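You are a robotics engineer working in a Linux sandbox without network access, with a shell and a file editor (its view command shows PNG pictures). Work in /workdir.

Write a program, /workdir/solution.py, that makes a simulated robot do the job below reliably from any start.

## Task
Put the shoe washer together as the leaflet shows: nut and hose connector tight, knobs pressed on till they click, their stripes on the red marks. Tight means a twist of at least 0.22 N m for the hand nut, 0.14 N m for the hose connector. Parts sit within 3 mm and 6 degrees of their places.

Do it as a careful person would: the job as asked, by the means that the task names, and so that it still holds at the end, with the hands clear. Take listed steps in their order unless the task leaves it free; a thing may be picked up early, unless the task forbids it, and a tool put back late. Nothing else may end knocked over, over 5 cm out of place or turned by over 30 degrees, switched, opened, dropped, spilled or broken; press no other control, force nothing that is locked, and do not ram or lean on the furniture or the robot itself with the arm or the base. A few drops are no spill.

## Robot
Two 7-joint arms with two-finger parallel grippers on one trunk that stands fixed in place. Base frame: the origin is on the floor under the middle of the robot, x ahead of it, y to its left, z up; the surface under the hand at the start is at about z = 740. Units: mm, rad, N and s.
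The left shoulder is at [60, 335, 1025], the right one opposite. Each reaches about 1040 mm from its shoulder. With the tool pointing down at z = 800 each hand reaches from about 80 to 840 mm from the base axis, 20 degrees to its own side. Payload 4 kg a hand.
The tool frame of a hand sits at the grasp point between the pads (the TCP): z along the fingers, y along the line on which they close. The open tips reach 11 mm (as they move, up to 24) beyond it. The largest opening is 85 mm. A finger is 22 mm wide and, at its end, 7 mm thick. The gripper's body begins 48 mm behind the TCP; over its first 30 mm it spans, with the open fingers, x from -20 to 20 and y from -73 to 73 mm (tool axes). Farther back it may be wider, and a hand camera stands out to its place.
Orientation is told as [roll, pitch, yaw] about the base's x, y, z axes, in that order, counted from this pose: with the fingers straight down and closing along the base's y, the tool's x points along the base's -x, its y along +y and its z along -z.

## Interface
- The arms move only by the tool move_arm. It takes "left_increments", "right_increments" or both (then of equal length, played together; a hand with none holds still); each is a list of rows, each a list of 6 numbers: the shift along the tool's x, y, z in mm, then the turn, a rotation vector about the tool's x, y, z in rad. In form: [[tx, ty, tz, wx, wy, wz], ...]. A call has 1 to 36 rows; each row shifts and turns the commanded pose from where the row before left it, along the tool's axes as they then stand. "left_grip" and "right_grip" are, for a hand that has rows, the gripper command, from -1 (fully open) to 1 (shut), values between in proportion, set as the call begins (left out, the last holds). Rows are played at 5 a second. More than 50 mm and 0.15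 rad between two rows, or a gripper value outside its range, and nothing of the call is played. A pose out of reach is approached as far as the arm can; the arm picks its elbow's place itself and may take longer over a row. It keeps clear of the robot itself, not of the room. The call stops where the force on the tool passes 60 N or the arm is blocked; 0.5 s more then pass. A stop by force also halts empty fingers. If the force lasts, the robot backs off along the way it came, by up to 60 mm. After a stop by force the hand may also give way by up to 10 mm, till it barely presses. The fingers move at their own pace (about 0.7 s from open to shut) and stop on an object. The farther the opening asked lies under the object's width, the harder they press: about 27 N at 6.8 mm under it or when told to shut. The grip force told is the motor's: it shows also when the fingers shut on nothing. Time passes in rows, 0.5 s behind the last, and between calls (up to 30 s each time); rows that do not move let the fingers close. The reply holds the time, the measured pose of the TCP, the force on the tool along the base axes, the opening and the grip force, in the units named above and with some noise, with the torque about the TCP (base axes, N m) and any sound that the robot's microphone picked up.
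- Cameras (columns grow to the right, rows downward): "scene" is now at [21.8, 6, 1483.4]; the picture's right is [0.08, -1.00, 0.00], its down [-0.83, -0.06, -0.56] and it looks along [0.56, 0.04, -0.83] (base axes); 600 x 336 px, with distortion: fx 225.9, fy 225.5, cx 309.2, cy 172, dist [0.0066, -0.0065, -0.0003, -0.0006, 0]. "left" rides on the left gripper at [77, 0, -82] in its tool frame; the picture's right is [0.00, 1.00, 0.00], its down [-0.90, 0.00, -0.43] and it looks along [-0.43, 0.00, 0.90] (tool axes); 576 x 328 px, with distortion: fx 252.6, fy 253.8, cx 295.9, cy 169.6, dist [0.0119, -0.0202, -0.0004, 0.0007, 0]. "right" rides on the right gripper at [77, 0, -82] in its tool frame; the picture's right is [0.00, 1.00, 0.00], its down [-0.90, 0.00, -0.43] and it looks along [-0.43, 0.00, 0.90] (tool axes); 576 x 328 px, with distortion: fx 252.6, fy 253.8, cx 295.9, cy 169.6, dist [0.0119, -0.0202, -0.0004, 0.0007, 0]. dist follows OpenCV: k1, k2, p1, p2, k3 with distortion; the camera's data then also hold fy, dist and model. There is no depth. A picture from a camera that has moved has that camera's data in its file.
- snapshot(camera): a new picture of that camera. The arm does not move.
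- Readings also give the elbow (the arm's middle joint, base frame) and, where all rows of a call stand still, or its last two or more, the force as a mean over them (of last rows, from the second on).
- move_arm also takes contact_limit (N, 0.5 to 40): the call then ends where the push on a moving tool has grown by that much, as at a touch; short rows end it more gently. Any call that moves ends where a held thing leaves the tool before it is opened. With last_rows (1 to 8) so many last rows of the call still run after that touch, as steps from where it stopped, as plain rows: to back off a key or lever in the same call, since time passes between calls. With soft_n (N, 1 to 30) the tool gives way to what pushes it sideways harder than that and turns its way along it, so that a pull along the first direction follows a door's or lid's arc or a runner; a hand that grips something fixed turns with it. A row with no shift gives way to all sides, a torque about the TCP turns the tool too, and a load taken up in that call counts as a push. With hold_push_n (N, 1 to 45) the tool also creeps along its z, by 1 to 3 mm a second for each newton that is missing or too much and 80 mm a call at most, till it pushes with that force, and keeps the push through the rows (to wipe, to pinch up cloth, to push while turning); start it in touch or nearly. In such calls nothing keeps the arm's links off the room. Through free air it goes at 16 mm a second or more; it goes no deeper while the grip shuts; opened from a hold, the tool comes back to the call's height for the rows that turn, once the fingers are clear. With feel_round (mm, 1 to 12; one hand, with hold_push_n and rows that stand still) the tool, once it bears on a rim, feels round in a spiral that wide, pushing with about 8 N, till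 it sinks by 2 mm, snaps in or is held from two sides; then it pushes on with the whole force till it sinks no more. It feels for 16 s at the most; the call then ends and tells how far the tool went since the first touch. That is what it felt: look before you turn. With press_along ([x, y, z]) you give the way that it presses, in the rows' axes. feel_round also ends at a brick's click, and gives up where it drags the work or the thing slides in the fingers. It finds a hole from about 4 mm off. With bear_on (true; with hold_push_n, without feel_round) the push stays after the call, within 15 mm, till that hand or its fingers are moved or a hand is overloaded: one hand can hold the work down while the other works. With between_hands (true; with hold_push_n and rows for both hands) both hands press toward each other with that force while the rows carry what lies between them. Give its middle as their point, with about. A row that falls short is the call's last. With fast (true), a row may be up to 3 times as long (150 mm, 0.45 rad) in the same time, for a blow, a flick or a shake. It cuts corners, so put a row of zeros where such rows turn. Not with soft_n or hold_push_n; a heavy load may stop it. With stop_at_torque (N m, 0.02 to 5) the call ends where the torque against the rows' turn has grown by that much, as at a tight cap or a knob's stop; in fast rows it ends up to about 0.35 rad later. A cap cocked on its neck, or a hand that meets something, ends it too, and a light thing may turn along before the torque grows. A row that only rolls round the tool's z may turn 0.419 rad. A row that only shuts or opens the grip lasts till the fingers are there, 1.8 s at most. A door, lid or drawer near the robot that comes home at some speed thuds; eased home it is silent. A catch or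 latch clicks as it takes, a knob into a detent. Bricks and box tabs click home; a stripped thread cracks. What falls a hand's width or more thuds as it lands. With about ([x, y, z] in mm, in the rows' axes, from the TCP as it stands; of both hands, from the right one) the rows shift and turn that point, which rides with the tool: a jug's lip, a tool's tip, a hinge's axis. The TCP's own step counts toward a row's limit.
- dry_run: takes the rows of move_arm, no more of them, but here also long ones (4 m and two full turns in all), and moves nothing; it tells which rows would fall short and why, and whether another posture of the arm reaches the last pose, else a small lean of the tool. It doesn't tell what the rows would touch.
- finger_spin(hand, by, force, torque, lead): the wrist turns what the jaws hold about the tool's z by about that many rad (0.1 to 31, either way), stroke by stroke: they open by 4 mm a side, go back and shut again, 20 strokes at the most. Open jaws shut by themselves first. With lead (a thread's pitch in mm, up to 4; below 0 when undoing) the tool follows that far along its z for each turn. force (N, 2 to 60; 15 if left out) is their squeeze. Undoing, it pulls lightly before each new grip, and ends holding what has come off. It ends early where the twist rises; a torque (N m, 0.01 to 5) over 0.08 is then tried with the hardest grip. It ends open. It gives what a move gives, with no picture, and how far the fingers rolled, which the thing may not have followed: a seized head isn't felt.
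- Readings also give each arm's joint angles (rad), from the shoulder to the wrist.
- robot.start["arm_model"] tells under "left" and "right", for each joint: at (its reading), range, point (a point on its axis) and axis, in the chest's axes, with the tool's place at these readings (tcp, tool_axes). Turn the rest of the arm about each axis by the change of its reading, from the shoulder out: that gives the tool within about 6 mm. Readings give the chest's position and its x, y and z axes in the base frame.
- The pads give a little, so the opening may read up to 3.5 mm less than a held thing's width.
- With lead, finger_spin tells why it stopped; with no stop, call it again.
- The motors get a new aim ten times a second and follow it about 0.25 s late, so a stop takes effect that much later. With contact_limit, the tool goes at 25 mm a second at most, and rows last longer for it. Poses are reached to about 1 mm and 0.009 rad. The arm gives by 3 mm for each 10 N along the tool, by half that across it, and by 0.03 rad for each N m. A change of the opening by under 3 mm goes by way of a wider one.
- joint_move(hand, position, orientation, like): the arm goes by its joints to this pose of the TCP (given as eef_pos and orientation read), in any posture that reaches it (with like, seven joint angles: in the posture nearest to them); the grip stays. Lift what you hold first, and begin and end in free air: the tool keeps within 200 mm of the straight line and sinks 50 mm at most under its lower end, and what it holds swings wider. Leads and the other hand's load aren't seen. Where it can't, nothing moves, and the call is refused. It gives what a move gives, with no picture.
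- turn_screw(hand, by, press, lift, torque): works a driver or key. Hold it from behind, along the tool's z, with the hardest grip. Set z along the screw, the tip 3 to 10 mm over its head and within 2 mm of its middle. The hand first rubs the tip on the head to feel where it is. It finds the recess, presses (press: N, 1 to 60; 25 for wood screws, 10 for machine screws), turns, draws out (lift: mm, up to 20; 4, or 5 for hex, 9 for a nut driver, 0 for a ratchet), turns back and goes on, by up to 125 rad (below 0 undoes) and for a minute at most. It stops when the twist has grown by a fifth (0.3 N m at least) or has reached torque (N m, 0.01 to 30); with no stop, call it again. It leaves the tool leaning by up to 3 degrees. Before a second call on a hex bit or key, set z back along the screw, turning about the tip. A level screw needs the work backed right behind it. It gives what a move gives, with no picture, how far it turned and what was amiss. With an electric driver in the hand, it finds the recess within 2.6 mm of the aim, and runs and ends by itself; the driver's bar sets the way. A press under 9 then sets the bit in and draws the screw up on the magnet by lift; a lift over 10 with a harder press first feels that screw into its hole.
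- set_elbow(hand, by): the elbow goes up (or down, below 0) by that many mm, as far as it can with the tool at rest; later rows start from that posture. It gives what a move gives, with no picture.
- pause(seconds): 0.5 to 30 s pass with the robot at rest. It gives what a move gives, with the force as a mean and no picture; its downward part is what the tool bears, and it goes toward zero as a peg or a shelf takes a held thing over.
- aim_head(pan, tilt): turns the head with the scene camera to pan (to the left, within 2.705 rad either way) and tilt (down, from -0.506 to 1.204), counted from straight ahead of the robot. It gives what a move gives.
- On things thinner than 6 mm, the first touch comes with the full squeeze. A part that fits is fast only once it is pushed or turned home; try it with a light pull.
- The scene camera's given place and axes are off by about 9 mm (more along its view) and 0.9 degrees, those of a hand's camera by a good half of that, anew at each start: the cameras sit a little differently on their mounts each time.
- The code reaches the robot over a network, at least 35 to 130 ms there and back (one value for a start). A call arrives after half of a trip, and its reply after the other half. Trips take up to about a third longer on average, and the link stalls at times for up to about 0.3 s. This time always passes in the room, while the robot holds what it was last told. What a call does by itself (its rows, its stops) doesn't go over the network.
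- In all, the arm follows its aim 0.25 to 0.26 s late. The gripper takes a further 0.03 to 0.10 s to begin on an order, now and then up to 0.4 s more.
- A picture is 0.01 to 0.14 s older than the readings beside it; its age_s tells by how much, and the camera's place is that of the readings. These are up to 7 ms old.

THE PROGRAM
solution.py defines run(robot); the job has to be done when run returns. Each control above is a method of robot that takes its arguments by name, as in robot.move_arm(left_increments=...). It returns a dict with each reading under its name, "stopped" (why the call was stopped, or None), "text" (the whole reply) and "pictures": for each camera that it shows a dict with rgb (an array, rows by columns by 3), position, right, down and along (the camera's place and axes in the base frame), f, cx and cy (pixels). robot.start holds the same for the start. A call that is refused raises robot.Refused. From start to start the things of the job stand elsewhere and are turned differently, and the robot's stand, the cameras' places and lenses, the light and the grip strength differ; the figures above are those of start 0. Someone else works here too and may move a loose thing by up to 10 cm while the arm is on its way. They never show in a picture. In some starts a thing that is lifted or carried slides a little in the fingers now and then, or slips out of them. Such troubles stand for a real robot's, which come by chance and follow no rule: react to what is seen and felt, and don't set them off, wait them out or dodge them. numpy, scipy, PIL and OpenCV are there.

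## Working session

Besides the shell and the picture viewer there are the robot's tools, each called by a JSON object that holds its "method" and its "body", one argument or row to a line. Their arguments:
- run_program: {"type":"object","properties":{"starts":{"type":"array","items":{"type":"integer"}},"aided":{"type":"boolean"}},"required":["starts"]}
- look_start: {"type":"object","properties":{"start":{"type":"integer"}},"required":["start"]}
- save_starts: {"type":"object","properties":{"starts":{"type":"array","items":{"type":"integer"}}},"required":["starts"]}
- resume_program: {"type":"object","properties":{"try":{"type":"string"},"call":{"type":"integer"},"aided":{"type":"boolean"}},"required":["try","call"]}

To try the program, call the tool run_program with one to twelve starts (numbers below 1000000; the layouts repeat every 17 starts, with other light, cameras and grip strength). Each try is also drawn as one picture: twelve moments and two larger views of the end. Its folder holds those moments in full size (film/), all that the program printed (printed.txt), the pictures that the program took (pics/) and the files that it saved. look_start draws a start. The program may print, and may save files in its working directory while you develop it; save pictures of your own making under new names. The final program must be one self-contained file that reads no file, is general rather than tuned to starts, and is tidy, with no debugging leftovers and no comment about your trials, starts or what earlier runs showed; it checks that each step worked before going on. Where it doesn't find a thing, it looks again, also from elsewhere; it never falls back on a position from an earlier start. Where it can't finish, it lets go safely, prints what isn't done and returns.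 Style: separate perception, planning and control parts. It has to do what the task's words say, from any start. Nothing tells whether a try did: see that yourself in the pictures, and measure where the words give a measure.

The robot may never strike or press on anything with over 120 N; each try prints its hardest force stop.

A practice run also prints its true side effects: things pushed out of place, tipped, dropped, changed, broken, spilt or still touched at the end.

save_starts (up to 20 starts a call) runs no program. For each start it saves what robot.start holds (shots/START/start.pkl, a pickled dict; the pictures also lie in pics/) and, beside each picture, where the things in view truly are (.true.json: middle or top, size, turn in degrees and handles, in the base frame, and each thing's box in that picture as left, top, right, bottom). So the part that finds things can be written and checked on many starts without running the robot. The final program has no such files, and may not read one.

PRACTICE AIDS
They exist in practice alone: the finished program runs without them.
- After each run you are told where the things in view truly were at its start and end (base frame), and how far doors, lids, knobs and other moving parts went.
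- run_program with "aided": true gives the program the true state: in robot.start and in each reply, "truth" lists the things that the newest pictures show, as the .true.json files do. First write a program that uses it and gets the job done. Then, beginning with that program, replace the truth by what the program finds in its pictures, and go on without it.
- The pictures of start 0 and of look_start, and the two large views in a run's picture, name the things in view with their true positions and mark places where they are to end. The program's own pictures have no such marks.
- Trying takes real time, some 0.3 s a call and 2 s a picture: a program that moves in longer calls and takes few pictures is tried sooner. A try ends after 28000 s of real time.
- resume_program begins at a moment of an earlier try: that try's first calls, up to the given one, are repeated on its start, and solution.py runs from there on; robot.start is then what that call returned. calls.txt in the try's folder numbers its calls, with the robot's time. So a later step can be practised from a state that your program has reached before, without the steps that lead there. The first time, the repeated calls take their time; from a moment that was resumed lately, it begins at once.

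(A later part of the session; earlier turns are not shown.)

```bash
cd /workdir; cat src/70_hand.py src/75_fitting.py
```

```text
# ======================================================================================
# Control: a hand
# ======================================================================================

class Setback(Exception):
    """Something didn't go as planned; the step is to be tried anew."""


class Hand:
    """Moves one hand and keeps its readings."""

    def __init__(self, robot, side):
        self.robot, self.side, self.arm = robot, side, Arm(side, robot.start)
        self.camera, self.heard = Camera(), ""
        self.load, self.width = None, FULL_OPENING      # the held part, in the tool's frame, and the opening asked for
        self._read(robot.start)
        self.aim = self.pose

    def _read(self, reply):
        def reading(name):
            return np.array(reply[f"{self.side}_{name}"], float)

        self.pose = frame(reading("eef_pos"), Rotation.from_euler("xyz", reading("orientation")).as_matrix()) @ downward()
        self.force = reading("mean force" if f"{self.side}_mean force" in reply else "ft_force")
        self.torque, self.opening = reading("wrist_torque"), float(reading("opening"))
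        self.heard += str(reply.get("heard") or "")
        CLOCK[0] = float(reply["time"]); CLOCK[1] += 1  #DEBUG
        if reply.get("heard"): note("HEARD", None, what=reply["heard"])  #DEBUG

    def _rows(self, poses):
        return [step_between(before, after).tolist() for before, after in zip([self.aim, *poses], poses)]

    def can_follow(self, poses):
        """Asks the robot whether the arm, as it stands, gets along a way."""
        stride = int(np.ceil(len(poses) / 36))
        try:
            reply = self.robot.dry_run(**{f"{self.side}_increments": self._rows(poses[::-1][::stride][::-1])})
        except self.robot.Refused as refusal:
            note("dry run refused", None, why=refusal)  #DEBUG
            return False
        CLOCK[1] += 1  #DEBUG
        if "fall short" in reply["text"]: note("dry run", poses[-1], text=reply["text"][:400].replace("\n", " "))  #DEBUG
        return "fall short" not in reply["text"]

    def follow(self, poses, still=0, opening=None, touching=False, **limits):
        """Goes through poses, a row each; True if a limit on force or torque ended it early."""
        poses = [*poses]
        poses += [poses[-1] if poses else self.aim] * still
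        if opening is not None and opening != self.width:
            self.width = opening
            limits[f"{self.side}_grip"] = float(np.clip(1 - 2 * opening / FULL_OPENING, -1, 1))
        for first in range(0, len(poses), 36):
            chunk = poses[first:first + 36]
            reply = self.robot.move_arm(**{f"{self.side}_increments": self._rows(chunk)}, **limits)
            self._read(reply)
            stop, short = reply["stopped"] or "", any("out of reach" in name for name in reply)
            if stop and "asked" not in stop or short: note("STOP", self.pose, text=reply["text"][:300].replace("\n", " "))  #DEBUG
            self.aim = self.pose if stop or short else chunk[-1]
            if self.load is not None and ("left the tool" in stop or self.opening < min(self.load.kind.widths) / 2):
                kind, self.load = self.load.kind, None
                raise Setback(f"the {kind.name} left the fingers")
            if "asked" in stop or "left the tool" in stop:
                return True
            if stop or short and gap(self.pose, chunk[-1])[0] > 4:
                raise Setback(stop or "a pose was out of reach")
        if not touching and norm(self.force) < 3:
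            self.aim = blend(self.aim, self.pose, 0.5)
        return False

    def go(self, pose, pace=30.0, **options):
        return self.follow(line(self.aim, pose, pace), **options)

    def settle(self, pose, point=(0, 0, 0), within=0.5):
        """Goes to a pose, and corrects till a point in the tool's frame is where it should be."""
        for _ in range(4):
            self.go(pose, 20, still=1)
            if norm((apply(self.pose, point) - apply(pose, point)) * (1, 1, 0.4)) < within:
                break

    def rise(self, height, **options):
        """Draws the fingers off whatever is between them."""
        return self.go(lifted(self.aim, [height])[0], 20, **options)

    def grip(self, opening):
        self.follow([], still=1, opening=opening, touching=True)

    def let_go(self):
        self.load = None
        self.grip(min(round(self.opening) + RELEASE, FULL_OPENING))

    def view(self, picture):
        return View(picture, self.camera, self.pose, [Body(finger_solids(round(self.opening)), self.pose)])

    def look(self):
        CLOCK[1] += 1  #DEBUG
        return self.view(self.robot.snapshot(camera=self.side)["pictures"][self.side])
# ======================================================================================
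# Control: putting a held part in
# ======================================================================================

# Shifts and turns to try in turn when a part meets the rim of its place.
NUDGES = [nudge((x, y, 0, 0, 0, angle)) for x, y, angle in (
    (0, 0, 0), (0.9, 0, 0.05), (-0.9, 0, -0.05), (0, 0.9, -0.05), (0, -0.9, 0.05),
    (1.4, 1.4, 0), (-1.4, -1.4, 0), (-1.4, 1.4, 0), (1.4, -1.4, 0))]


class Site:
    """A held part's way into its seat.  Heights are those of the part above the seat."""

    def __init__(self, hand, washer, placing):
        self.hand, self.seat, self.drop = hand, placing.seat, placing.drop
        self.home, self.hold, self.width = washer @ placing.goal, hand.load.pose, hand.opening
        self.offset = np.eye(4)

    def tool(self, height, offset=None):
        return raised(self.home @ (self.offset if offset is None else offset), height) @ inverse(self.hold)

    @property
    def height(self):
        return (self.hand.pose @ self.hold - self.home)[2, 3]

    def line_up(self, height, offset):
        """Holds the part at a height over the seat; from lower down it is first drawn straight up."""
        self.offset = offset
        if self.height < height - 3:
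            self.hand.go(raised(self.hand.aim, height - self.height), 20)
        self.hand.settle(self.tool(height), self.hold[:3, 3])

    def lower(self, height, force):
        """Lowers the part to a height or till it pushes with a force; True for the latter."""
        touched = self.hand.go(self.tool(height), 12, still=2, touching=True, contact_limit=force)
        note("lower", None, to=height, at=self.height, touched=touched, F=self.hand.force, M=self.hand.torque, off=step_between(self.home, self.hand.pose @ self.hold) * (1, 1, 1, 57, 57, 57))  #DEBUG
        return touched


def slide_on(site):
    """Threads a part on the spindle and takes it down as far as the hand can go."""
    square = SPINDLE_TOP - site.seat.pose[2, 3]
    turns = [turn(z=angle) for angle in (0.25, -0.25, 0.5, -0.5, 0.78)] if site.seat.kind.symmetry else []
    for offset in (*NUDGES[:5], *turns, *NUDGES[5:]):
        site.line_up(site.seat.entry + 4, offset)
        for _ in range(4):
            if not site.lower(site.drop - 1, 6) or site.height < site.drop + 3:
                return True
            if site.height > square - 6:
                break
            # It rubs on the spindle: yield to the side that it is pushed to.
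            site.offset = shift(*site.hand.force * (0.15, 0.15, 0) @ site.home[:3, :3]) @ site.offset
        else:
            return site.height < MOST_DROP
    return False


def set_down(site):
    """Lowers a part into a holder, or on the table, till it stands."""
    for offset in NUDGES if site.seat.way == "set" else NUDGES[:1]:
        site.line_up(site.seat.entry + 4 if site.seat.way == "set" else 15, offset)
        site.lower(-2.5 if site.seat.way == "set" else -10, 3)
        if site.height < 3 or site.seat.way == "rest":
            return True
    return False


def press_on(site):
    """Presses a knob on its shaft till it clicks, or else holds against a light pull."""
    hand = site.hand
    for offset in NUDGES:
        site.line_up(site.seat.entry + 3, offset @ turn(z=-heading(offset)))
        hand.heard = ""
        site.lower(-3, 9)
        if site.height > 6:
            continue
        for _ in range(3):
            if "snap" in hand.heard or "click" in hand.heard:
                hand.go(site.tool(site.height), touching=True)
                return True
            site.lower(-6, 10)
        pulled = hand.go(site.tool(4), 3, touching=True, contact_limit=2.5)
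        if pulled and site.height < 2.5:
            return True
    return False


def rail_offset(kind, out, along, skew, lead):
    """A plate shifted outward and along the wall, and turned off it about its leading edge."""
    edge = shift(-20 * lead, kind.solids[1].middle[1])
    return shift(-along * lead, out) @ edge @ turn(z=-skew * lead) @ inverse(edge)


def slot_in(site):
    """Slides a plate into its rail.

    The slot has next to no play, but its back and sides stand higher than its lips.  So the plate is
    brought over the lips edge first, laid against back and side, and only then lowered.
    """
    hand, kind = site.hand, site.seat.kind
    gate = (RAIL_LIPS + RAIL_TOP) / 2 - RAIL_FOOT
    for lead, more, deeper in ((1, 0, 0), (-1, 0.8, 0), (1, 1.5, -1.5), (-1, 1.5, 1.5)):
        def offset(out, along, skew):
            return rail_offset(kind, out, along, skew, lead)

        site.line_up(gate + 9, offset(-4 - more, -2.5 - more, 0.21))
        if site.lower(gate + deeper, 3):
            continue
        way = [offset(out + more, along, skew) for out, along, skew in (
            (-2, -2.5 - more, 0.21), (0.5, -2.5 - more, 0.21), (0.5, -0.5, 0.21), (0.5, 1.8 + more, 0.21),
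            (0.5, 1.8 + more, 0.14), (1, 1.8 + more, 0.07), (1, 1.8 + more, 0), (2, 1.5 + more, 0))]
        hand.follow([site.tool(gate + deeper, step) for step in way], still=2, touching=True)
        note("laid", None, F=hand.force, M=hand.torque)  #DEBUG
        site.offset = offset(1.5 + more, 1 + more, 0)
        if site.lower(gate - 10, 5):
            continue
        site.offset = np.eye(4)
        if site.lower(gate - 35, 6) or norm(hand.torque) > 0.33:
            continue
        for _ in range(4):
            if not site.lower(-3, 7) or site.height < 2.5:
                return True
            site.offset = shift(*hand.force * (0.12, 0.12, 0) @ site.home[:3, :3]) @ site.offset
    return False


class Thread:
    """Turns a part on a thread, stroke by stroke, about the upright through it."""

    def __init__(self, site, room):
        self.site, self.hand = site, site.hand
        self.height, self.angle = max(site.height, 0), 0.0
        self.low, self.high = (self._free_angle(room, way) for way in (-1, 1))

    def tool(self, angle, height):
        return self.site.tool(height, self.site.offset @ turn(z=angle))

    def _free_angle(self, room, way):
        """How far the hand can turn one way, with the part both up and down."""
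        angles = way * np.arange(0.1, 2.5, 0.1)
        poses = np.array([[self.tool(angle, height) for height in (self.height, 0)] for angle in angles])
        rolls = room.arm.roll(poses[:, 0])
        free = (room.arm.strain(poses).max(1) < 0.9) & (room.clearance(poses).min(1) > 1)
        free &= abs(np.diff(rolls, prepend=room.arm.roll(self.tool(0, 0)))) < 1
        count = int(np.cumprod(free).sum())
        while count > 4 and not self.hand.can_follow(poses[:count, 0]):
            count = count * 2 // 3
        return angles[max(count, 4) - 1]

    def _turn_to(self, end, pace, lead, **options):
        """Turns by `pace` a row and sinks by `lead` a turn; True if a limit stopped it."""
        def height(angle):
            return max(0, self.height + lead * (angle - self.angle) / (2 * np.pi))

        angles = np.linspace(self.angle, end, int(abs(end - self.angle) / pace) + 2)[1:]
        stopped = self.hand.follow([self.tool(angle, height(angle)) for angle in angles], touching=True, **options)
        if stopped:
            middle = (self.angle + end) / 2
            end = middle + heading(self.hand.pose @ inverse(self.tool(middle, 0)))
        self.height, self.angle = height(end), end
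        return stopped

    def twist(self):
        """The twist with which the part resists being turned home, in N m."""
        arm = (self.hand.pose - self.site.home)[:3, 3] / 1000
        return (self.hand.torque + np.cross(arm, self.hand.force))[2]

    def stroke(self):
        """Turns to the end of the hand's range; True if the part began to resist."""
        return self._turn_to(self.low, 0.14, self.site.seat.lead, stop_at_torque=0.1)

    def regrip(self):
        """Lets go, turns back by whole sides of the part, and grips again."""
        side = 2 * np.pi / (self.site.seat.kind.symmetry or 60)
        self.hand.grip(round(self.site.width) + RELEASE)
        self._turn_to(self.angle + max((self.high - self.angle) // side, 1) * side, 0.3, 0, still=1, fast=True)
        self.hand.grip(0)

    def tighten(self):
        """Turns on by small steps; True once the twist that is wanted holds."""
        seat = self.site.seat
        while self.angle > self.low - 0.05:
            self._turn_to(self.angle - (0.12 if self.twist() < 0.5 * seat.twist else 0.05), 0.14, seat.lead, still=1)
            twists = [self.twist()]
            while len(twists) < 4 and np.mean(twists) > seat.twist - 0.02:
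                self.hand.follow([], still=1, touching=True)
                twists.append(self.twist())
            note("tighten", None, angle=self.angle, height=self.height, twists=twists, F=self.hand.force)  #DEBUG
            if len(twists) == 4 and np.mean(twists) >= seat.twist:
                return True
            if max(twists) < 0.06:
                break
        return False


def screw_home(site, room):
    """Turns a part that is on its thread till it is tight; True if it got so."""
    hand = site.hand
    thread, hand.load = Thread(site, room), None
    left = 2 * np.pi * (2 + 1.5 * site.seat.travel / site.seat.lead)
    note("thread", None, low=thread.low, high=thread.high, height=thread.height)  #DEBUG
    while left > 0 and hand.opening > site.width - 6:
        start = thread.angle
        resisted = thread.stroke()
        note("stroke", None, resisted=resisted, angle=thread.angle, height=thread.height, z=site.height, F=hand.force, M=hand.torque, w=hand.opening)  #DEBUG
        if resisted and thread.tighten():
            return True
        left -= max(start - thread.angle, 0.5)
        if thread.angle < thread.low + 0.3:
            thread.regrip()
    return False


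def set_on_thread(site):
    """Lowers a part over its stud till it bears on the thread."""
    for offset in NUDGES:
        site.line_up(site.seat.entry + 3, offset)
        if site.lower(0, 3) and site.height < site.seat.travel + 1.5:
            site.hand.go(site.tool(site.height), touching=True)
            return True
    return False


FITTINGS = {"slide": slide_on, "screw": set_on_thread, "rail": slot_in, "click": press_on, "set": set_down, "rest": set_down}
```

```bash
cd /workdir; cat src/80_job.py
```

```text
# ======================================================================================
# Control: the job
# ======================================================================================

class Unfinished(Exception):
    """The job can't go on."""


class Job:
    SURVEY_FLOOR = 285.0    # nothing on the table is as high as this

    def __init__(self, robot):
        self.hands = [Hand(robot, side) for side in SIDES]
        self.first_views = [hand.view(robot.start["pictures"][hand.side]) for hand in self.hands]
        for view in self.first_views:
            view.camera.balance([view])
        self.scene = Scene(locate_washer(self.first_views))
        self.planner = Planner(self.scene, [hand.arm for hand in self.hands])

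    # ---- moving about

    def room(self, hand, opening=None):
        return Room(hand.arm, self.planner.obstacles(hand.arm), max(hand.opening, opening or 0), hand.load)

    def travel(self, hand, pose, opening=None, onward=()):
        """Takes a hand to a pose, if there is a way and the arm can also go `onward` from there."""
        for other in self.hands:
            if other is not hand and pose is not hand.arm.rest:
                self.park(other)
        for way in itertools.islice(self.room(hand, opening).routes(hand.aim, pose), 4):
            if hand.can_follow([*way, *onward]):
                hand.follow(way, still=1, opening=opening)
                return True
        note("no way", pose, side=hand.side)  #DEBUG
        return False

    def park(self, hand):
        if gap(hand.aim, hand.arm.rest)[0] > 20 and not self.travel(hand, hand.arm.rest):
            raise Setback(f"the {hand.side} hand found no way to its rest")

    # ---- looking

    def look_at(self, target, distance, hands=None, **wishes):
        """A view of a point, by the first of the hands that can take one; None if none can."""
        side = np.sign(target[1])
        for hand in hands or sorted(self.hands, key=lambda hand: norm(hand.aim[:2, 3] - target[:2]) - 300 * side * hand.arm.sign):
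            for pose in viewpoints(self.room(hand, FULL_OPENING), target, distance, hand.aim, **wishes)[:9:2]:
                if self.travel(hand, pose, FULL_OPENING if hand.load is None and hand.aim[2, 3] > TABLE_HEIGHT + 280 else None):
                    view = hand.look()
                    keep(self, hand, "at")  #DEBUG
                    return view
        return None

    def look_round(self, target, distance, count=2, **wishes):
        """Views of a point from several directions."""
        views = []
        for _ in range(count):
            view = self.look_at(target, distance, earlier=[view.eye for view in views], **wishes)
            views += [view] if view else []
        return views

    def study_washer(self, hand):
        """Views of the tub from three sides, by which a camera is calibrated and the washer measured."""
        for _ in range(3):
            target = self.scene.washer[:3, 3] + 150 * UP
            views = [self.look_at(target, 290, [hand], roll=roll, wish=apply(turn(z=side) @ turn(y=0.4), UP), floor=self.SURVEY_FLOOR)
                     for roll, side in ((1.7, 4.2), (0, 2.1), (-1.7, 0))]
            views = [view for view in views if view]
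            fit = calibrate(views, locate_rails(views, self.scene.washer)) if len(views) > 1 else None
            note("calibrated", fit and fit.pose, share=fit and fit.share)  #DEBUG
            if fit and fit.share > 0.8:
                self.scene.washer = fit.pose
                return views
            hand.camera.mount = np.eye(4)
            wide = self.look_round(np.array([480, 0, TABLE_HEIGHT]), 520, hands=[hand], floor=self.SURVEY_FLOOR)
            self.scene.washer = locate_washer([*wide, *self.first_views])
        raise Unfinished("the washer wasn't found")

    def survey(self, hand, offset=(0, 0), roll=None):
        """Views of a hand's side of the table."""
        middle, across = self.scene.washer[:3, 3] + (*offset, 0), (215, 430, 640) if hand.side == "left" else (-50, -270, -480)
        spots = [(x, y) for number, y in enumerate(across) for x in (230, 30, -160)[::(-1) ** number]]
        views = [self.look_at(middle + (x, y, 0), 450, [hand], roll=roll, floor=self.SURVEY_FLOOR) for x, y in spots]
        return [view for view in views if view]

    def get_bearings(self):
        for hand in self.hands:
            self.park(hand)
        tub_views, views = [], []
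        for hand in self.hands:
            tub_views += self.study_washer(hand)
            own = self.survey(hand)
            hand.camera.balance(own)
            views += own
        self.scene.orient(views, tub_views)
        self.scene.seek_missing(views)
        self.search(views=views)

    def search_rounds(self, place):
        """Batches of views: round a place, into and behind the washer, then twice over the whole table."""
        middle = self.scene.washer[:3, 3]
        if place is not None:
            yield self.look_round(np.r_[place[:2], TABLE_HEIGHT + 40], 400, 3)
        yield [*self.look_round(middle + 60 * UP, 400),
               *(view for y in (-110, 130) for view in self.look_round(middle + (330, y, 0), 420, 1))]
        for offset, roll in (((50, 40), 1.6), ((-40, -50), -1.6)):
            for hand in self.hands:
                yield self.survey(hand, offset, roll)

    def search(self, place=None, views=()):
        """Looks for the missing parts, from more and more places."""
        rounds, views = self.search_rounds(place), [*views]
        while self.scene.missing():
            note("SEARCH", None, missing=[kind.name for kind in self.scene.missing()], place=place)  #DEBUG
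            fresh = next(rounds, None)
            if fresh is None:
                return
            views += fresh
            self.scene.forget_gone(fresh)
            self.scene.seek_missing(views)

    def inspect(self, part):
        """Takes a close look at a part from two sides, and seeks it if it isn't there."""
        place, views = part.middle, self.look_round(part.middle, 290 if part.kind.is_long else 240)
        if views:
            self.scene.reassess(part, views)
        if part not in self.scene.loose:
            self.scene.seek_missing(views)
            self.search(place, views)

    # ---- picking up

    def choose(self, seats):
        """The plans for the next part of a step."""
        kind = seats[0].kind
        if len(self.scene.parts(kind)) < len(seats):
            self.search()
        for _ in range(2 * len(seats)):
            unsure = [part for part in self.scene.parts(kind) if not part.views and not self.scene.stands_free(part)]
            if unsure:
                self.inspect(unsure[0])
        if not self.scene.parts(kind):
            raise Setback(f"no {kind.name} was found")
        plans = self.planner.direct_plans(seats) or self.planner.twisting_plans(seats) or self.planner.relay_plans(seats)
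        if not plans:
            for part in self.scene.parts(kind):
                self.inspect(part)
            raise Setback(f"no {kind.name} can be gripped")
        return plans

    def approach(self, plans):
        """Takes a hand over the first of the plans that its arm really reaches."""
        refused = []
        for plan in plans:
            if len(refused) < 8 and all(plan.arm is not other.arm or sum(gap(plan.tool, other.tool) / np.array([40, 0.4])) > 1
                                        for other in refused):
                hand = next(hand for hand in self.hands if hand.arm is plan.arm)
                if self.travel(hand, plan.hover, plan.opening, [plan.tool]):
                    return hand, plan
                refused.append(plan)
        raise Setback("no way leads to the part")

    def pick_up(self, seats):
        """Grips a part for one of the seats; gives the hand and the seat."""
        hand, plan = self.approach(self.choose(seats))
        part = plan.part
        for _ in range(3):
            note("plan " + part.kind.name, plan.tool, side=hand.side, cost=plan.cost, slant=np.degrees(slant(plan.tool)), opening=plan.opening, seat=plan.seat.pose[:3, 3], way=plan.seat.way)  #DEBUG
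            view, seen_from = hand.look(), hand.pose
            keep(self, hand, "hover")  #DEBUG
            if not self.scene.confirm(part, view):
                self.inspect(part)
                raise Setback(f"the {part.kind.name} wasn't where it had been")
            for gone in self.scene.forget_gone([view]):
                self.search(gone.middle, [view])
            hand, plan = self.approach(self.planner.plans([part], [plan.seat], [hand.arm], plan.tool, [plan.twist]))
            if gap(seen_from, hand.pose)[0] < 40 and not self.scene.missing():
                break
        self.grasp(hand, plan)
        return hand, plan.seat

    def grasp(self, hand, plan):
        part = plan.part
        hand.settle(lifted(plan.tool, [30])[0], within=0.8)
        blocked = hand.go(plan.tool, 12, still=1, contact_limit=5) and gap(hand.pose, plan.tool)[0] > 3
        if not blocked:
            error = step_between(plan.tool, hand.pose) * (1, 0, 1, 0, 1, 0)
            hand.grip(0)
        note("grip", None, blocked=blocked, opening=hand.opening, width=plan.width, F=hand.force, M=hand.torque, off=step_between(plan.tool, hand.pose) * (1, 1, 1, 57, 57, 57))  #DEBUG
        if blocked or abs(hand.opening - plan.width) > 4.5:
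            hand.grip(plan.opening)
            hand.go(plan.hover, 20)
            self.inspect(part)
            raise Setback(f"the fingers missed the {part.kind.name}")
        hand.load = Part(part.kind, inverse(plan.tool @ nudge(error)) @ turned(part.pose, plan.twist))
        self.scene.loose.remove(part)

    # ---- putting in

    def carry(self, hand, seats):
        """Brings the held part over one of the seats, measures both, and gives the way in."""
        for _ in range(3):
            placings = self.planner.placings(hand.arm, hand.load, hand.opening, seats, hand.aim)
            for placing in placings[:12:1 + len(placings) // 8]:
                site = Site(hand, self.scene.washer, placing)
                if self.travel(hand, site.tool(placing.seat.entry + ABOVE_MOUTH), onward=[site.tool(placing.drop)]):
                    break
            else:
                return None
            view, held = hand.look(), Part(hand.load.kind, hand.pose @ hand.load.pose)
            keep(self, hand, "held")  #DEBUG
            fit = fit_held(view, held, hand.pose, self.scene.bodies())
            note("held " + held.kind.name, None, share=fit.share, slip=step_between(np.eye(4), inverse(hand.pose) @ fit.pose @ inverse(hand.load.pose)) * (1, 1, 1, 57, 57, 57), doubt=fit.doubt * (1, 1, 1, 57, 57, 57), slant=np.degrees(slant(hand.pose)), drop=placing.drop, w=hand.opening)  #DEBUG
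            hand.load.pose = inverse(hand.pose) @ fit.pose
            if placing.seat.way != "rest":
                self.scene.track_washer(view, [Part(held.kind, fit.pose)])
            site = Site(hand, self.scene.washer, placing)
            cost, site.drop = (result[0] for result in place_costs(
                hand.arm, self.planner.obstacles(hand.arm), placing.seat, site.tool(0)[None], hand.opening))
            if np.isfinite(cost) and gap(held.pose, fit.pose)[1] < 0.06:
                return site
        return None

    def put_in(self, hand, seats):
        """Puts the held part in one of the seats; False if it is still in the hand."""
        for _ in range(2):
            site = self.carry(hand, seats)
            if site is None:
                return False
            if FITTINGS[site.seat.way](site):
                self.finish(hand, site)
                return True
            hand.go(site.tool(site.seat.entry + ABOVE_MOUTH), 12)
        return False

    def finish(self, hand, site):
        """Tightens a part that is on a thread, and leaves the part in its seat."""
        room = Room(hand.arm, self.planner.obstacles(hand.arm), hand.opening + RELEASE)
        if site.seat.way == "screw" and not screw_home(site, room):
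            self.scene.loose.append(Part(site.seat.kind, raised(site.home, site.seat.travel / 2)))
            raise Setback(f"the {site.seat.kind.name} didn't draw tight")
        self.leave(hand, site)

    def leave(self, hand, site):
        """Lets go of a part that is in, draws back and checks that it stayed."""
        seat, pose = site.seat, site.home @ site.offset
        gripped = hand.aim
        hand.let_go()
        hand.rise(max(HOVER, seat.entry + 50 - site.height), still=1)
        if seat.way == "rest":
            self.scene.loose.append(Part(seat.kind, pose))
            return
        self.scene.filled[seat] = inverse(self.scene.washer) @ turned(site.home, heading(site.offset))
        error = self.check_seat(seat, hand)
        for _ in range(3 if seat.way == "click" else 0):
            if error is not None and abs(error[5]) > deg(2.5):
                gripped = self.twist_knob(hand, seat, gripped, -error[5])
                error = self.check_seat(seat, hand)
        if not in_place(seat, error):
            del self.scene.filled[seat]
            self.search(pose[:3, 3])
            raise Setback(f"the {seat.kind.name} isn't in its place")

    def check_seat(self, seat, hand):
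        """How far a part is off its seat; if one view says that it is off, more are taken."""
        views = [hand.look()]
        keep(self, hand, "seated")  #DEBUG
        self.scene.track_washer(views[0])
        error = self.scene.seat_error(seat, views)
        if not in_place(seat, error):
            views += self.look_round(apply(self.scene.washer @ self.scene.filled[seat], (0, 0, seat.kind.height)), 260, hands=[hand])
            error = self.scene.seat_error(seat, views)
        return error

    def twist_knob(self, hand, seat, gripped, angle):
        """Turns a knob that is on its shaft; `gripped` is the tool's pose at it, and the new one is given back."""
        axis = frame(apply(self.scene.washer, seat.pose[:3, 3]))
        if not self.travel(hand, lifted(gripped, [40])[0], seat.kind.widths[0] + 14):
            raise Setback("no way leads to the knob")
        hand.go(gripped, 12, still=1, contact_limit=5)
        hand.grip(0)
        hand.follow([axis @ turn(z=angle * share) @ inverse(axis) @ gripped for share in eased(0, abs(angle))], 2, touching=True)
        hand.let_go()
        hand.rise(HOVER, still=1)
        return gripped

    def put_down(self, hand):
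        """Stands or lays the held part on the table, or failing that lets go of it as low as the hand can get."""
        held = Part(hand.load.kind, hand.pose @ hand.load.pose)
        if not any(self.put_in(hand, self.planner.resting_places(hand.arm, held, lying)) for lying in (False, True)):
            hand.go(raised(hand.aim, -self.room(hand).heights(hand.aim)[0]), 12, contact_limit=3)
            hand.let_go()

    # ---- the whole

    def fill_one(self, seats):
        hand, seat = self.pick_up(seats)
        gripped, goal = hand.aim, inverse(self.scene.washer) @ hand.pose @ hand.load.pose
        if hand.rise(8, contact_limit=10):
            hand.go(gripped, touching=True)
            if seat.way == "screw" and norm((goal - seat.pose)[:2, 3]) < 4:
                self.finish(hand, Site(hand, self.scene.washer, Placing(0, seat, turned(seat.pose, heading(goal)), 0)))
                return
            hand.let_go()
            raise Setback(f"the {seat.kind.name} is held fast")
        hand.rise(62)
        if not self.put_in(hand, [seat]) and not (len(seats) > 1 and self.put_in(hand, seats)):
            raise Setback(f"the {seat.kind.name} didn't go in")

    def recover(self):
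        """Frees the hands, lifts them clear and finds what has gone astray."""
        for hand in self.hands:
            if gap(hand.aim, hand.arm.rest)[0] > 20:
                if hand.load is None and hand.width < hand.opening:
                    hand.let_go()
                if self.room(hand).clearance(hand.aim) < 10:
                    hand.rise(60, contact_limit=12)
                place = hand.pose[:3, 3]
                if hand.load is not None:
                    self.put_down(hand)
                self.search(place)

    def fill(self, step):
        """Fills the seats of one of the leaflet's steps."""
        tries, upset = 7 + 3 * len(step), False
        tries = 3 + 2 * len(step)  #DEBUG
        while self.scene.vacant(step):
            if tries == 0: note("SKIP STEP"); self.recover(); self.scene.filled.update({seat: seat.pose for seat in self.scene.vacant(step)}); SKIPPED.append(step); return  #DEBUG
            if tries == 0:
                raise Unfinished(f"the {step[0].kind.name} couldn't be fitted")
            tries -= 1
            try:
                if upset:
                    self.recover()
                    upset = False
                self.fill_one(self.scene.vacant(step))
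            except Setback as setback:
                print(f"Trying again: {setback}.")
                upset = True

    def check_all(self):
        """Looks the washer over, and takes the parts that are no longer in place off the list."""
        views = self.look_round(apply(self.scene.washer, (60, 0, TUB_TOP)), 330, 3)
        for view in views:
            self.scene.track_washer(view)
        for seat in [seat for seat in self.scene.filled if seat.way != "slide"]:
            if self.scene.seat_error(seat, views) is None:
                del self.scene.filled[seat]

    def assemble(self):
        self.get_bearings()
        for _ in range(2):
            for step in self.scene.steps:
                self.fill(step)
            self.check_all()
            if SKIPPED: return  #DEBUG
            if not self.scene.vacant():
                break

    def withdraw(self):
        """Ends with empty hands, clear of everything."""
        for hand in self.hands:
            for _ in range(3):
                try:
                    if hand.load is not None:
                        self.put_down(hand)
                    if hand.width < hand.opening - 2:
                        hand.let_go()
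                    if self.room(hand).clearance(hand.aim) < 10:
                        hand.rise(60, contact_limit=12)
                    self.park(hand)
                    break
                except Setback as setback:
                    print(f"Withdrawing: {setback}.")


def in_place(seat, error):
    return error is not None and norm(error[:2]) < 2.7 and abs(error[2]) < 4


def run(robot):
    job = Job(robot)
    try:
        job.assemble()
    except (Unfinished, Setback, robot.Refused) as reason:
        print(f"Stopping: {reason}.")
    job.withdraw()
    vacant = job.scene.vacant()
    print("Not fitted: " + ", ".join(seat.kind.name for seat in vacant) + "." if vacant else "The shoe washer is together.")
```

```bash
cd /workdir; cat src/45_scene.py src/50_paths.py
```

```text
# ======================================================================================
# Perception: what is known of the scene
# ======================================================================================

# The plainest parts are sought first, since each one found accounts for some of the pictures.
SEARCH_ORDER = (BRUSH, FILTER, *RINGS.values(), DISC, NUT, CUP, CONNECTOR, KNOB, SPACER)


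class Scene:
    """The washer, the furniture, the loose parts and those that are in their seats."""

    def __init__(self, washer):
        self.washer, self.steps = washer, leaflet_steps()
        self.table, self.loose = None, []
        self.furniture = [Body(WALL, frame(washer[:3, 3] + (70, 0, 0)))]    # till it has been seen
        self.filled = {}    # for each filled seat, its part's pose in the washer's frame
        self.blanks = {kind: [] for kind in SEARCH_ORDER}   # where a part was believed to be, but wasn't

    def fitted(self, without=None):
        return [Part(seat.kind, self.washer @ pose) for seat, pose in self.filled.items() if seat is not without]

    def fixed(self):
        return [Body(WASHER_HULL, self.washer), *self.furniture, *self.fitted()]

    def bodies(self, *without):
        return [*self.fixed(), *(part for part in self.loose if part not in without)]

    @contextmanager
    def without(self, part):
        """The scene as it will be once a part has been taken away."""
        loose, self.loose = self.loose, [other for other in self.loose if other is not part]
        yield
        self.loose = loose

    def vacant(self, seats=None):
        return [seat for seat in seats or itertools.chain(*self.steps) if seat not in self.filled]

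    def parts(self, kind):
        return [part for part in self.loose if part.kind is kind]

    def missing(self):
        """How many parts of each kind are neither in a seat nor known to lie about."""
        counts = {kind: sum(seat.kind is kind for seat in self.vacant()) - len(self.parts(kind)) for kind in SEARCH_ORDER}
        return {kind: count for kind, count in counts.items() if count > 0}

    def stands_free(self, part):
        """Whether a part stands on the bare table, so that one view tells its whole pose."""
        foot = part.pose[:3, 3]
        return (lean(part.pose) < 0.01 and abs(foot[2] - TABLE_HEIGHT) < 0.5
                and all(body.distance(foot) > 5 for body in self.fixed()))

    def orient(self, views, tub_views):
        """Settles the side that the console is on and fits washer, cameras and furniture."""
        self.washer = facing([*views, *tub_views], self.washer)
        cameras = list({id(view.camera): view.camera for view in tub_views}.values())
        near = [view for view in views if norm((view.eye - self.washer[:3, 3])[:2]) < 330]
        fit = fit_edges([*tub_views, *near], Body(WASHER, self.washer), np.multiply(LEVEL, 3), (3, 2, 1.5), cameras=cameras)
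        note("orient", fit.pose, share=fit.share, mounts=[step_between(np.eye(4), c.mount) * (1, 1, 1, 57, 57, 57) for c in cameras])  #DEBUG
        self.washer = fit.pose
        self.table, self.furniture = find_furniture([Sight(view, self.fixed()[:1]) for view in views], self.washer)

    def forget_gone(self, views):
        """Forgets the loose parts that fresh views show not to be where they were, and gives them."""
        sights = [Sight(view, self.bodies()) for view in views]
        agreements = [match(part, sights, new=False) for part in self.loose]
        gone = [part for part, agreement in zip(self.loose, agreements) if agreement.views > 0.7 and agreement.overlap < 0.3]
        for part, agreement in zip(self.loose, agreements):  #DEBUG
            if agreement.views > 0.7 and agreement.overlap < 0.45: note("weak " + part.kind.name, part.pose, overlap=agreement.overlap, views=agreement.views)  #DEBUG
        self.loose = [part for part in self.loose if part not in gone]
        return gone

    def seek_missing(self, views):
        bodies = self.bodies()
        sights = [Sight(view, bodies) for view in views]
        for kind, count in self.missing().items():
            before = len(self.loose)  #DEBUG
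            self.loose += find(kind, sights, self.table, bodies, count, self.blanks[kind])
            for part in self.loose[before:]: note("found " + kind.name, part.pose, m=getattr(part, "m", None) and (part.m.overlap, part.m.views, part.share))  #DEBUG

    def reassess(self, part, views):
        """Works out a loose part's pose anew from close views; forgets the part if it isn't there."""
        bodies = self.bodies(part)
        sights = [Sight(view, bodies) for view in views]
        place, fit = part.middle, estimate(part.kind, part.middle, sights, bodies, [part.pose])
        agreement = match(Part(part.kind, fit.pose), sights, new=False)
        note("reassess " + part.kind.name, fit.pose, share=fit.share, overlap=agreement.overlap, moved=gap(part.pose, fit.pose))  #DEBUG
        part.pose, part.views = fit.pose, views
        if agreement.overlap < 0.45 or fit.share < 0.35 or collides(part, bodies):
            self.loose.remove(part)
            self.blanks[part.kind].append(place)

    def confirm(self, part, view):
        """Corrects a loose part's pose, if a fresh view shows it about where it was."""
        bodies = self.bodies(part)
        fit = measure(part, [*part.views, view], bodies)
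        seen = Part(part.kind, fit.pose)
        agreement = match(seen, [Sight(view, bodies)], new=False)
        share = fit_edges([view], seen, np.multiply(LEVEL, 0.3), (1.5,), bodies).share
        note("confirm " + part.kind.name, fit.pose, share=share, overlap=agreement.overlap, views=agreement.views, moved=step_between(part.pose, fit.pose) * (1, 1, 1, 57, 57, 57))  #DEBUG
        if agreement.overlap < 0.5 or share < 0.55 or norm(seen.middle - part.middle) > 10:
            return False
        part.pose = fit.pose
        return True

    def track_washer(self, view, others=()):
        """Follows the washer, which isn't fixed to the table; False if the view doesn't show it as expected."""
        for spread, reaches in ((2, (3, 2, 1.5)), (10, (16, 10, 6, 3, 2, 1.5))):
            fit = fit_edges([view], Body(WASHER, self.washer), np.multiply(LEVEL, spread), reaches, [*self.fitted(), *others])
            note("washer", None, share=fit.share, moved=step_between(self.washer, fit.pose)[[0, 1, 5]] * (1, 1, 57), doubt=fit.doubt[[0, 1, 5]] * (1, 1, 57))  #DEBUG
            if fit.share > 0.65:
                step = abs(step_between(self.washer, fit.pose))
                if np.any((step > np.multiply(LEVEL, 0.9) + 3 * fit.doubt)[[0, 1, 5]]):
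                    self.washer = fit.pose
                return True
        return False

    def seat_error(self, seat, views):
        """The step from a filled seat to its part as the views show it; None if the part isn't there."""
        part = Part(seat.kind, self.washer @ self.filled[seat])
        bodies = [Body(WASHER, self.washer), *self.fitted(seat)]
        start = aligned(part, views, bodies) if seat.kind is KNOB else part
        fit = fit_edges(views, start, (1, 1, 2, 1e-5, 1e-5, 0.1), (4, 2, 1.5), bodies)
        agreement = match(Part(seat.kind, fit.pose), [Sight(view, bodies) for view in views], new=False)
        note("seated " + seat.kind.name, None, share=fit.share, overlap=agreement.overlap, views=agreement.views, error=step_between(part.pose, fit.pose)[[0, 1, 2, 5]] * (1, 1, 1, 57))  #DEBUG
        return step_between(part.pose, fit.pose) if agreement.overlap * fit.share > 0.15 else None
# ======================================================================================
# Planning: reach, room and paths
# ======================================================================================

CRUISE = 195.0          # across the table the hand and its load keep this far above it
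ROOMY = 30.0            # more room than this is not told apart


def eased(distance, angle, pace=30.0):
    """Shares of a move, one for each row, that start and end gently."""
    count = int(np.ceil(max(distance / pace, angle / 0.09))) + 1
    even = np.arange(1, count + 1) / count
    return even * even * (3 - 2 * even)


def line(start, end, pace=30.0):
    """Poses along the straight way, without the start."""
    return np.array([blend(start, end, share) for share in eased(*gap(start, end), pace)])


def downward(spin=0.0, tilt=0.0):
    """The tool pointing down, tilted toward its camera's side and then turned about the upright."""
    return turn(z=spin) @ turn(y=np.pi + tilt)


class Arm:
    """An arm's reach, worked out for the posture with the elbow up."""

    def __init__(self, side, start):
        model = start["arm_model"][side]
        points = np.array(model["point"])
        self.side, self.sign = side, 1 if side == "left" else -1
        self.shoulder = start["chest position"] + points[1] @ np.array(start["chest axes"])
        self.upper, self.fore = norm(points[3] - points[1]), norm(points[5] - points[3])
        self.hand = norm(model["tcp"] - points[5])
        self.rest = shift(*self.shoulder + (250, 210 * self.sign, 130)) @ downward(np.pi, 0.2)

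    def joints(self, positions, directions):
        """Wrist, elbow and the wrist's hinge for places and directions of the tool."""
        wrist = positions - self.hand * directions
        span, toward = norm(wrist - self.shoulder)[..., None], unit(wrist - self.shoulder)
        along = (self.upper ** 2 - self.fore ** 2 + span ** 2) / (2 * span)
        out = np.sqrt(np.maximum(self.upper ** 2 - along ** 2, 0))
        elbow = self.shoulder + along * toward + out * unit(UP - toward * toward[..., 2:])
        return wrist, elbow, unit(np.cross(wrist - elbow, directions))

    def roll(self, poses):
        """The last joint's angle."""
        hinge = self.joints(poses[..., :3, 3], poses[..., :3, 2])[2]
        return np.arctan2(-dot(hinge, poses[..., :3, 0]), -dot(hinge, poses[..., :3, 1]))

    def strain(self, poses):
        """0 for poses well within reach, rising to 1 at its bounds."""
        wrist, elbow, _ = self.joints(poses[..., :3, 3], poses[..., :3, 2])
        span = norm(wrist - self.shoulder)
        bend = np.arccos(np.clip(dot(unit(wrist - elbow), poses[..., :3, 2]), -1, 1))
        stretch = self.upper + self.fore - 14
        return np.max([np.zeros_like(span), 1 + (span - stretch) / 45, 1 + (275 - span) / 45,
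                       1 + (bend - 1.95) / 0.15, 1 + (0.3 - bend) / 0.2, 1 + (abs(self.roll(poses)) - 2.8) / 0.4,
                       1 + (150 - norm((wrist - self.shoulder)[..., :2])) / 60], axis=0)

    def arc(self, start, end, pace=30.0):
        """Poses along a straight way on which the last joint turns evenly, so never past its ends."""
        rolls = self.roll(start), self.roll(end)
        angle = abs(rolls[1] - rolls[0]) + norm(end[:3, 2] - start[:3, 2])
        while True:
            shares = np.r_[0, eased(gap(start, end)[0], angle, pace)][:, None]
            positions = start[:3, 3] + shares * (end[:3, 3] - start[:3, 3])
            z = unit(start[:3, 2] + shares * (end[:3, 2] - start[:3, 2]))
            hinge, roll = self.joints(positions, z)[2], rolls[0] + shares * (rolls[1] - rolls[0])
            y = -np.cos(roll) * hinge - np.sin(roll) * np.cross(z, hinge)
            poses = np.tile(np.eye(4), (len(shares), 1, 1))
            poses[:, :3] = np.stack([np.cross(y, z), y, z, positions], -1)
            turns = np.arccos(np.clip((np.sum(poses[1:, :3, :3] * poses[:-1, :3, :3], (1, 2)) - 1) / 2, -1, 1))
            if turns.max() < 0.14 or angle > 15:
                return poses[1:]
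            angle = max(angle, 0.09 * len(turns)) * 1.25


class Room:
    """What a hand has to keep clear of, and the ways that it has."""

    def __init__(self, arm, bodies, opening, load=None):
        self.arm, self.bodies = arm, bodies
        self.spheres = hand_spheres(round(opening))
        if load is not None:
            self.spheres = np.vstack([self.spheres, np.c_[apply(load.pose, load.kind.spheres[:, :3]),
                                                          load.kind.spheres[:, 3]]])

    def _balls(self, poses):
        wrist, elbow, _ = self.arm.joints(poses[:, :3, 3], poses[:, :3, 2])
        forearm = wrist[:, None] + np.linspace(0.2, 1, 5)[:, None] * (elbow - wrist)[:, None]
        middles = np.einsum("nij,kj->nki", poses[:, :3, :3], self.spheres[:, :3]) + poses[:, None, :3, 3]
        return np.concatenate([middles, forearm], 1), np.r_[self.spheres[:, 3], 55, 60, 65, 70, 75]

    def heights(self, poses):
        """How far the lowest point of the hand and its load is above the table."""
        middles, radii = self._balls(np.reshape(poses, (-1, 4, 4)))
        return (middles[..., 2] - radii).min(1) - TABLE_HEIGHT

    def clearance(self, poses):
        """The room round the hand at each pose; the table is known so well that a third will do."""
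        poses = np.asarray(poses)
        middles, radii = self._balls(poses.reshape(-1, 4, 4))
        radii = np.broadcast_to(radii, middles.shape[:2])
        room = np.minimum(3 * (middles[..., 2] - radii - TABLE_HEIGHT), ROOMY)
        for body in self.bodies:
            low, high = body.bounds
            near = np.all(abs(middles - (low + high) / 2) < (high - low) / 2 + radii[..., None] + ROOMY, axis=-1)
            if near.any():
                room[near] = np.minimum(room[near], body.distance(middles[near]) - radii[near])
        return room.min(1).reshape(poses.shape[:-2])

    def allows(self, poses, room, strain=1.0):
        return self.arm.strain(poses).max() <= strain and bool(np.all(self.clearance(poses) >= room))

    def _climbs(self, pose, height):
        """Ways from a pose up to a height: straight, slanting toward the shoulder, or along the tool."""
        rise = height - self.heights(pose)[0]
        strain = max(1.0, self.arm.strain(pose) + 0.1)
        room = min(self.clearance(pose) - 1.5, 12)
        inward = unit((self.arm.shoulder - pose[:3, 3]) * (1, 1, 0))
        if rise <= 0:
            yield pose, np.zeros((0, 4, 4))
            return
        backward = -pose[:3, 2] * (1, 1, 0) / max(-pose[2, 2], 0.5)
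        slants = [0 * inward, 0.35 * inward, backward, 0.8 * inward, -0.4 * inward]
        slants += [0.5 * apply(turn(z=angle), inward) for angle in (1.0, -1.0, 2.0, -2.0)]
        for slant, tilt in sorted(itertools.product(slants, (0, 0.3, 0.55)), key=lambda way: norm(way[0]) + 1.5 * way[1]):
            top = frame(pose[:3, 3] + rise * (UP + slant), (turn(*np.cross(UP, inward) * tilt) @ pose)[:3, :3])
            top = raised(top, height - self.heights(top)[0])
            if self.arm.strain(top) <= 1:
                way = line(pose, top, 22)
                if self.allows(way, np.minimum(room + norm(way[:, :3, 3] - pose[:3, 3]) / 25, 12), strain):
                    yield top, way

    def routes(self, start, end):
        """Ways from one pose to another, the plainest first; each is a table of poses."""
        strain = max(1.0, self.arm.strain(start) + 0.1, self.arm.strain(end) + 0.1)
        lowest = min(self.heights([start, end]))
        if lowest >= CRUISE or norm((end - start)[:2, 3]) < 90:
            way = self.arm.arc(start, end)
            room = min(self.clearance([start, end]).min() - 1.5, 15)
            if self.allows(way, room, strain) and self.heights(way).min() > min(lowest, CRUISE) - 12:
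                yield way
        for height in (CRUISE, TUB_TOP + 16, TUB_TOP + 45, TUB_TOP + 80, TUB_TOP + 120):
            ups = list(itertools.islice(self._climbs(start, height), 3))
            downs = list(itertools.islice(self._climbs(end, height), 3)) if ups else []
            for (first, up), (last, down) in itertools.product(ups, downs):
                room = min(self.clearance([first, last]).min() - 1.5, 18)
                for across in self._crossings(first, last):
                    if self.allows(across, room, strain) and self.heights(across).min() > CRUISE - 25:
                        yield np.concatenate([up, across, down[-2::-1], end[None]])
                        break

    def _crossings(self, first, last):
        direct = self.arm.arc(first, last)
        yield direct
        middle = direct[len(direct) // 2]
        outward = unit((middle[:3, 3] - self.arm.shoulder) * (1, 1, 0))
        for out, up in ((0, 40), (-100, 20), (100, 20), (-180, 60)):
            via = shift(*out * outward + up * UP) @ middle
            yield np.concatenate([self.arm.arc(first, via), self.arm.arc(via, last)])


def viewpoints(room, target, distance, current, wish=UP, roll=None, earlier=(), floor=0.0):
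    """Tool poses from which the camera sees a point, the best first.

    `wish` is the direction to look from, `roll` the last joint's angle to prefer, and `earlier` are
    places that it has been seen from and that the new one is to differ from.  The hand stays
    `floor` above the table.
    """
    directions = [UP] + [apply(turn(z=spin) @ turn(y=tilt), UP) for tilt in (0.25, 0.5, 0.8)
                         for spin in np.arange(12) * np.pi / 6]
    poses, costs = [], []
    for direction, reach in itertools.product(directions, (distance, distance * 1.35)):
        if first_hit(room.bodies, target + direction * reach, -direction[None])[0] < reach - 25:
            continue
        likeness = sum(ramp(norm(direction - unit(place - target)), 0.6, 0.1) for place in earlier)
        for spin in np.arange(12) * np.pi / 6:
            camera = shift(*target + direction * reach) @ swing(UP, direction) @ downward(spin)
            poses.append(camera @ inverse(CAMERA_ON_TOOL))
            costs.append(2 * norm(direction - wish) + 2 * likeness + 2 * (reach / distance - 1))
    if not poses:
        return []
    poses, arm = np.array(poses), room.arm
    strain, rolls = arm.strain(poses), arm.roll(poses)
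    costs += 0.5 * strain + 0.5 * (1 + poses[:, 2, 2]) + norm(poses[:, :3, 3] - current[:3, 3]) / 600
    costs += 0.12 * abs(rolls - arm.roll(current)) if roll is None else 0.6 * abs(rolls - roll)
    poses = poses[np.argsort(costs)][strain[np.argsort(costs)] < 0.9]
    return poses[(room.clearance(poses) >= 20) & (room.heights(poses) >= floor)] if len(poses) else []
```

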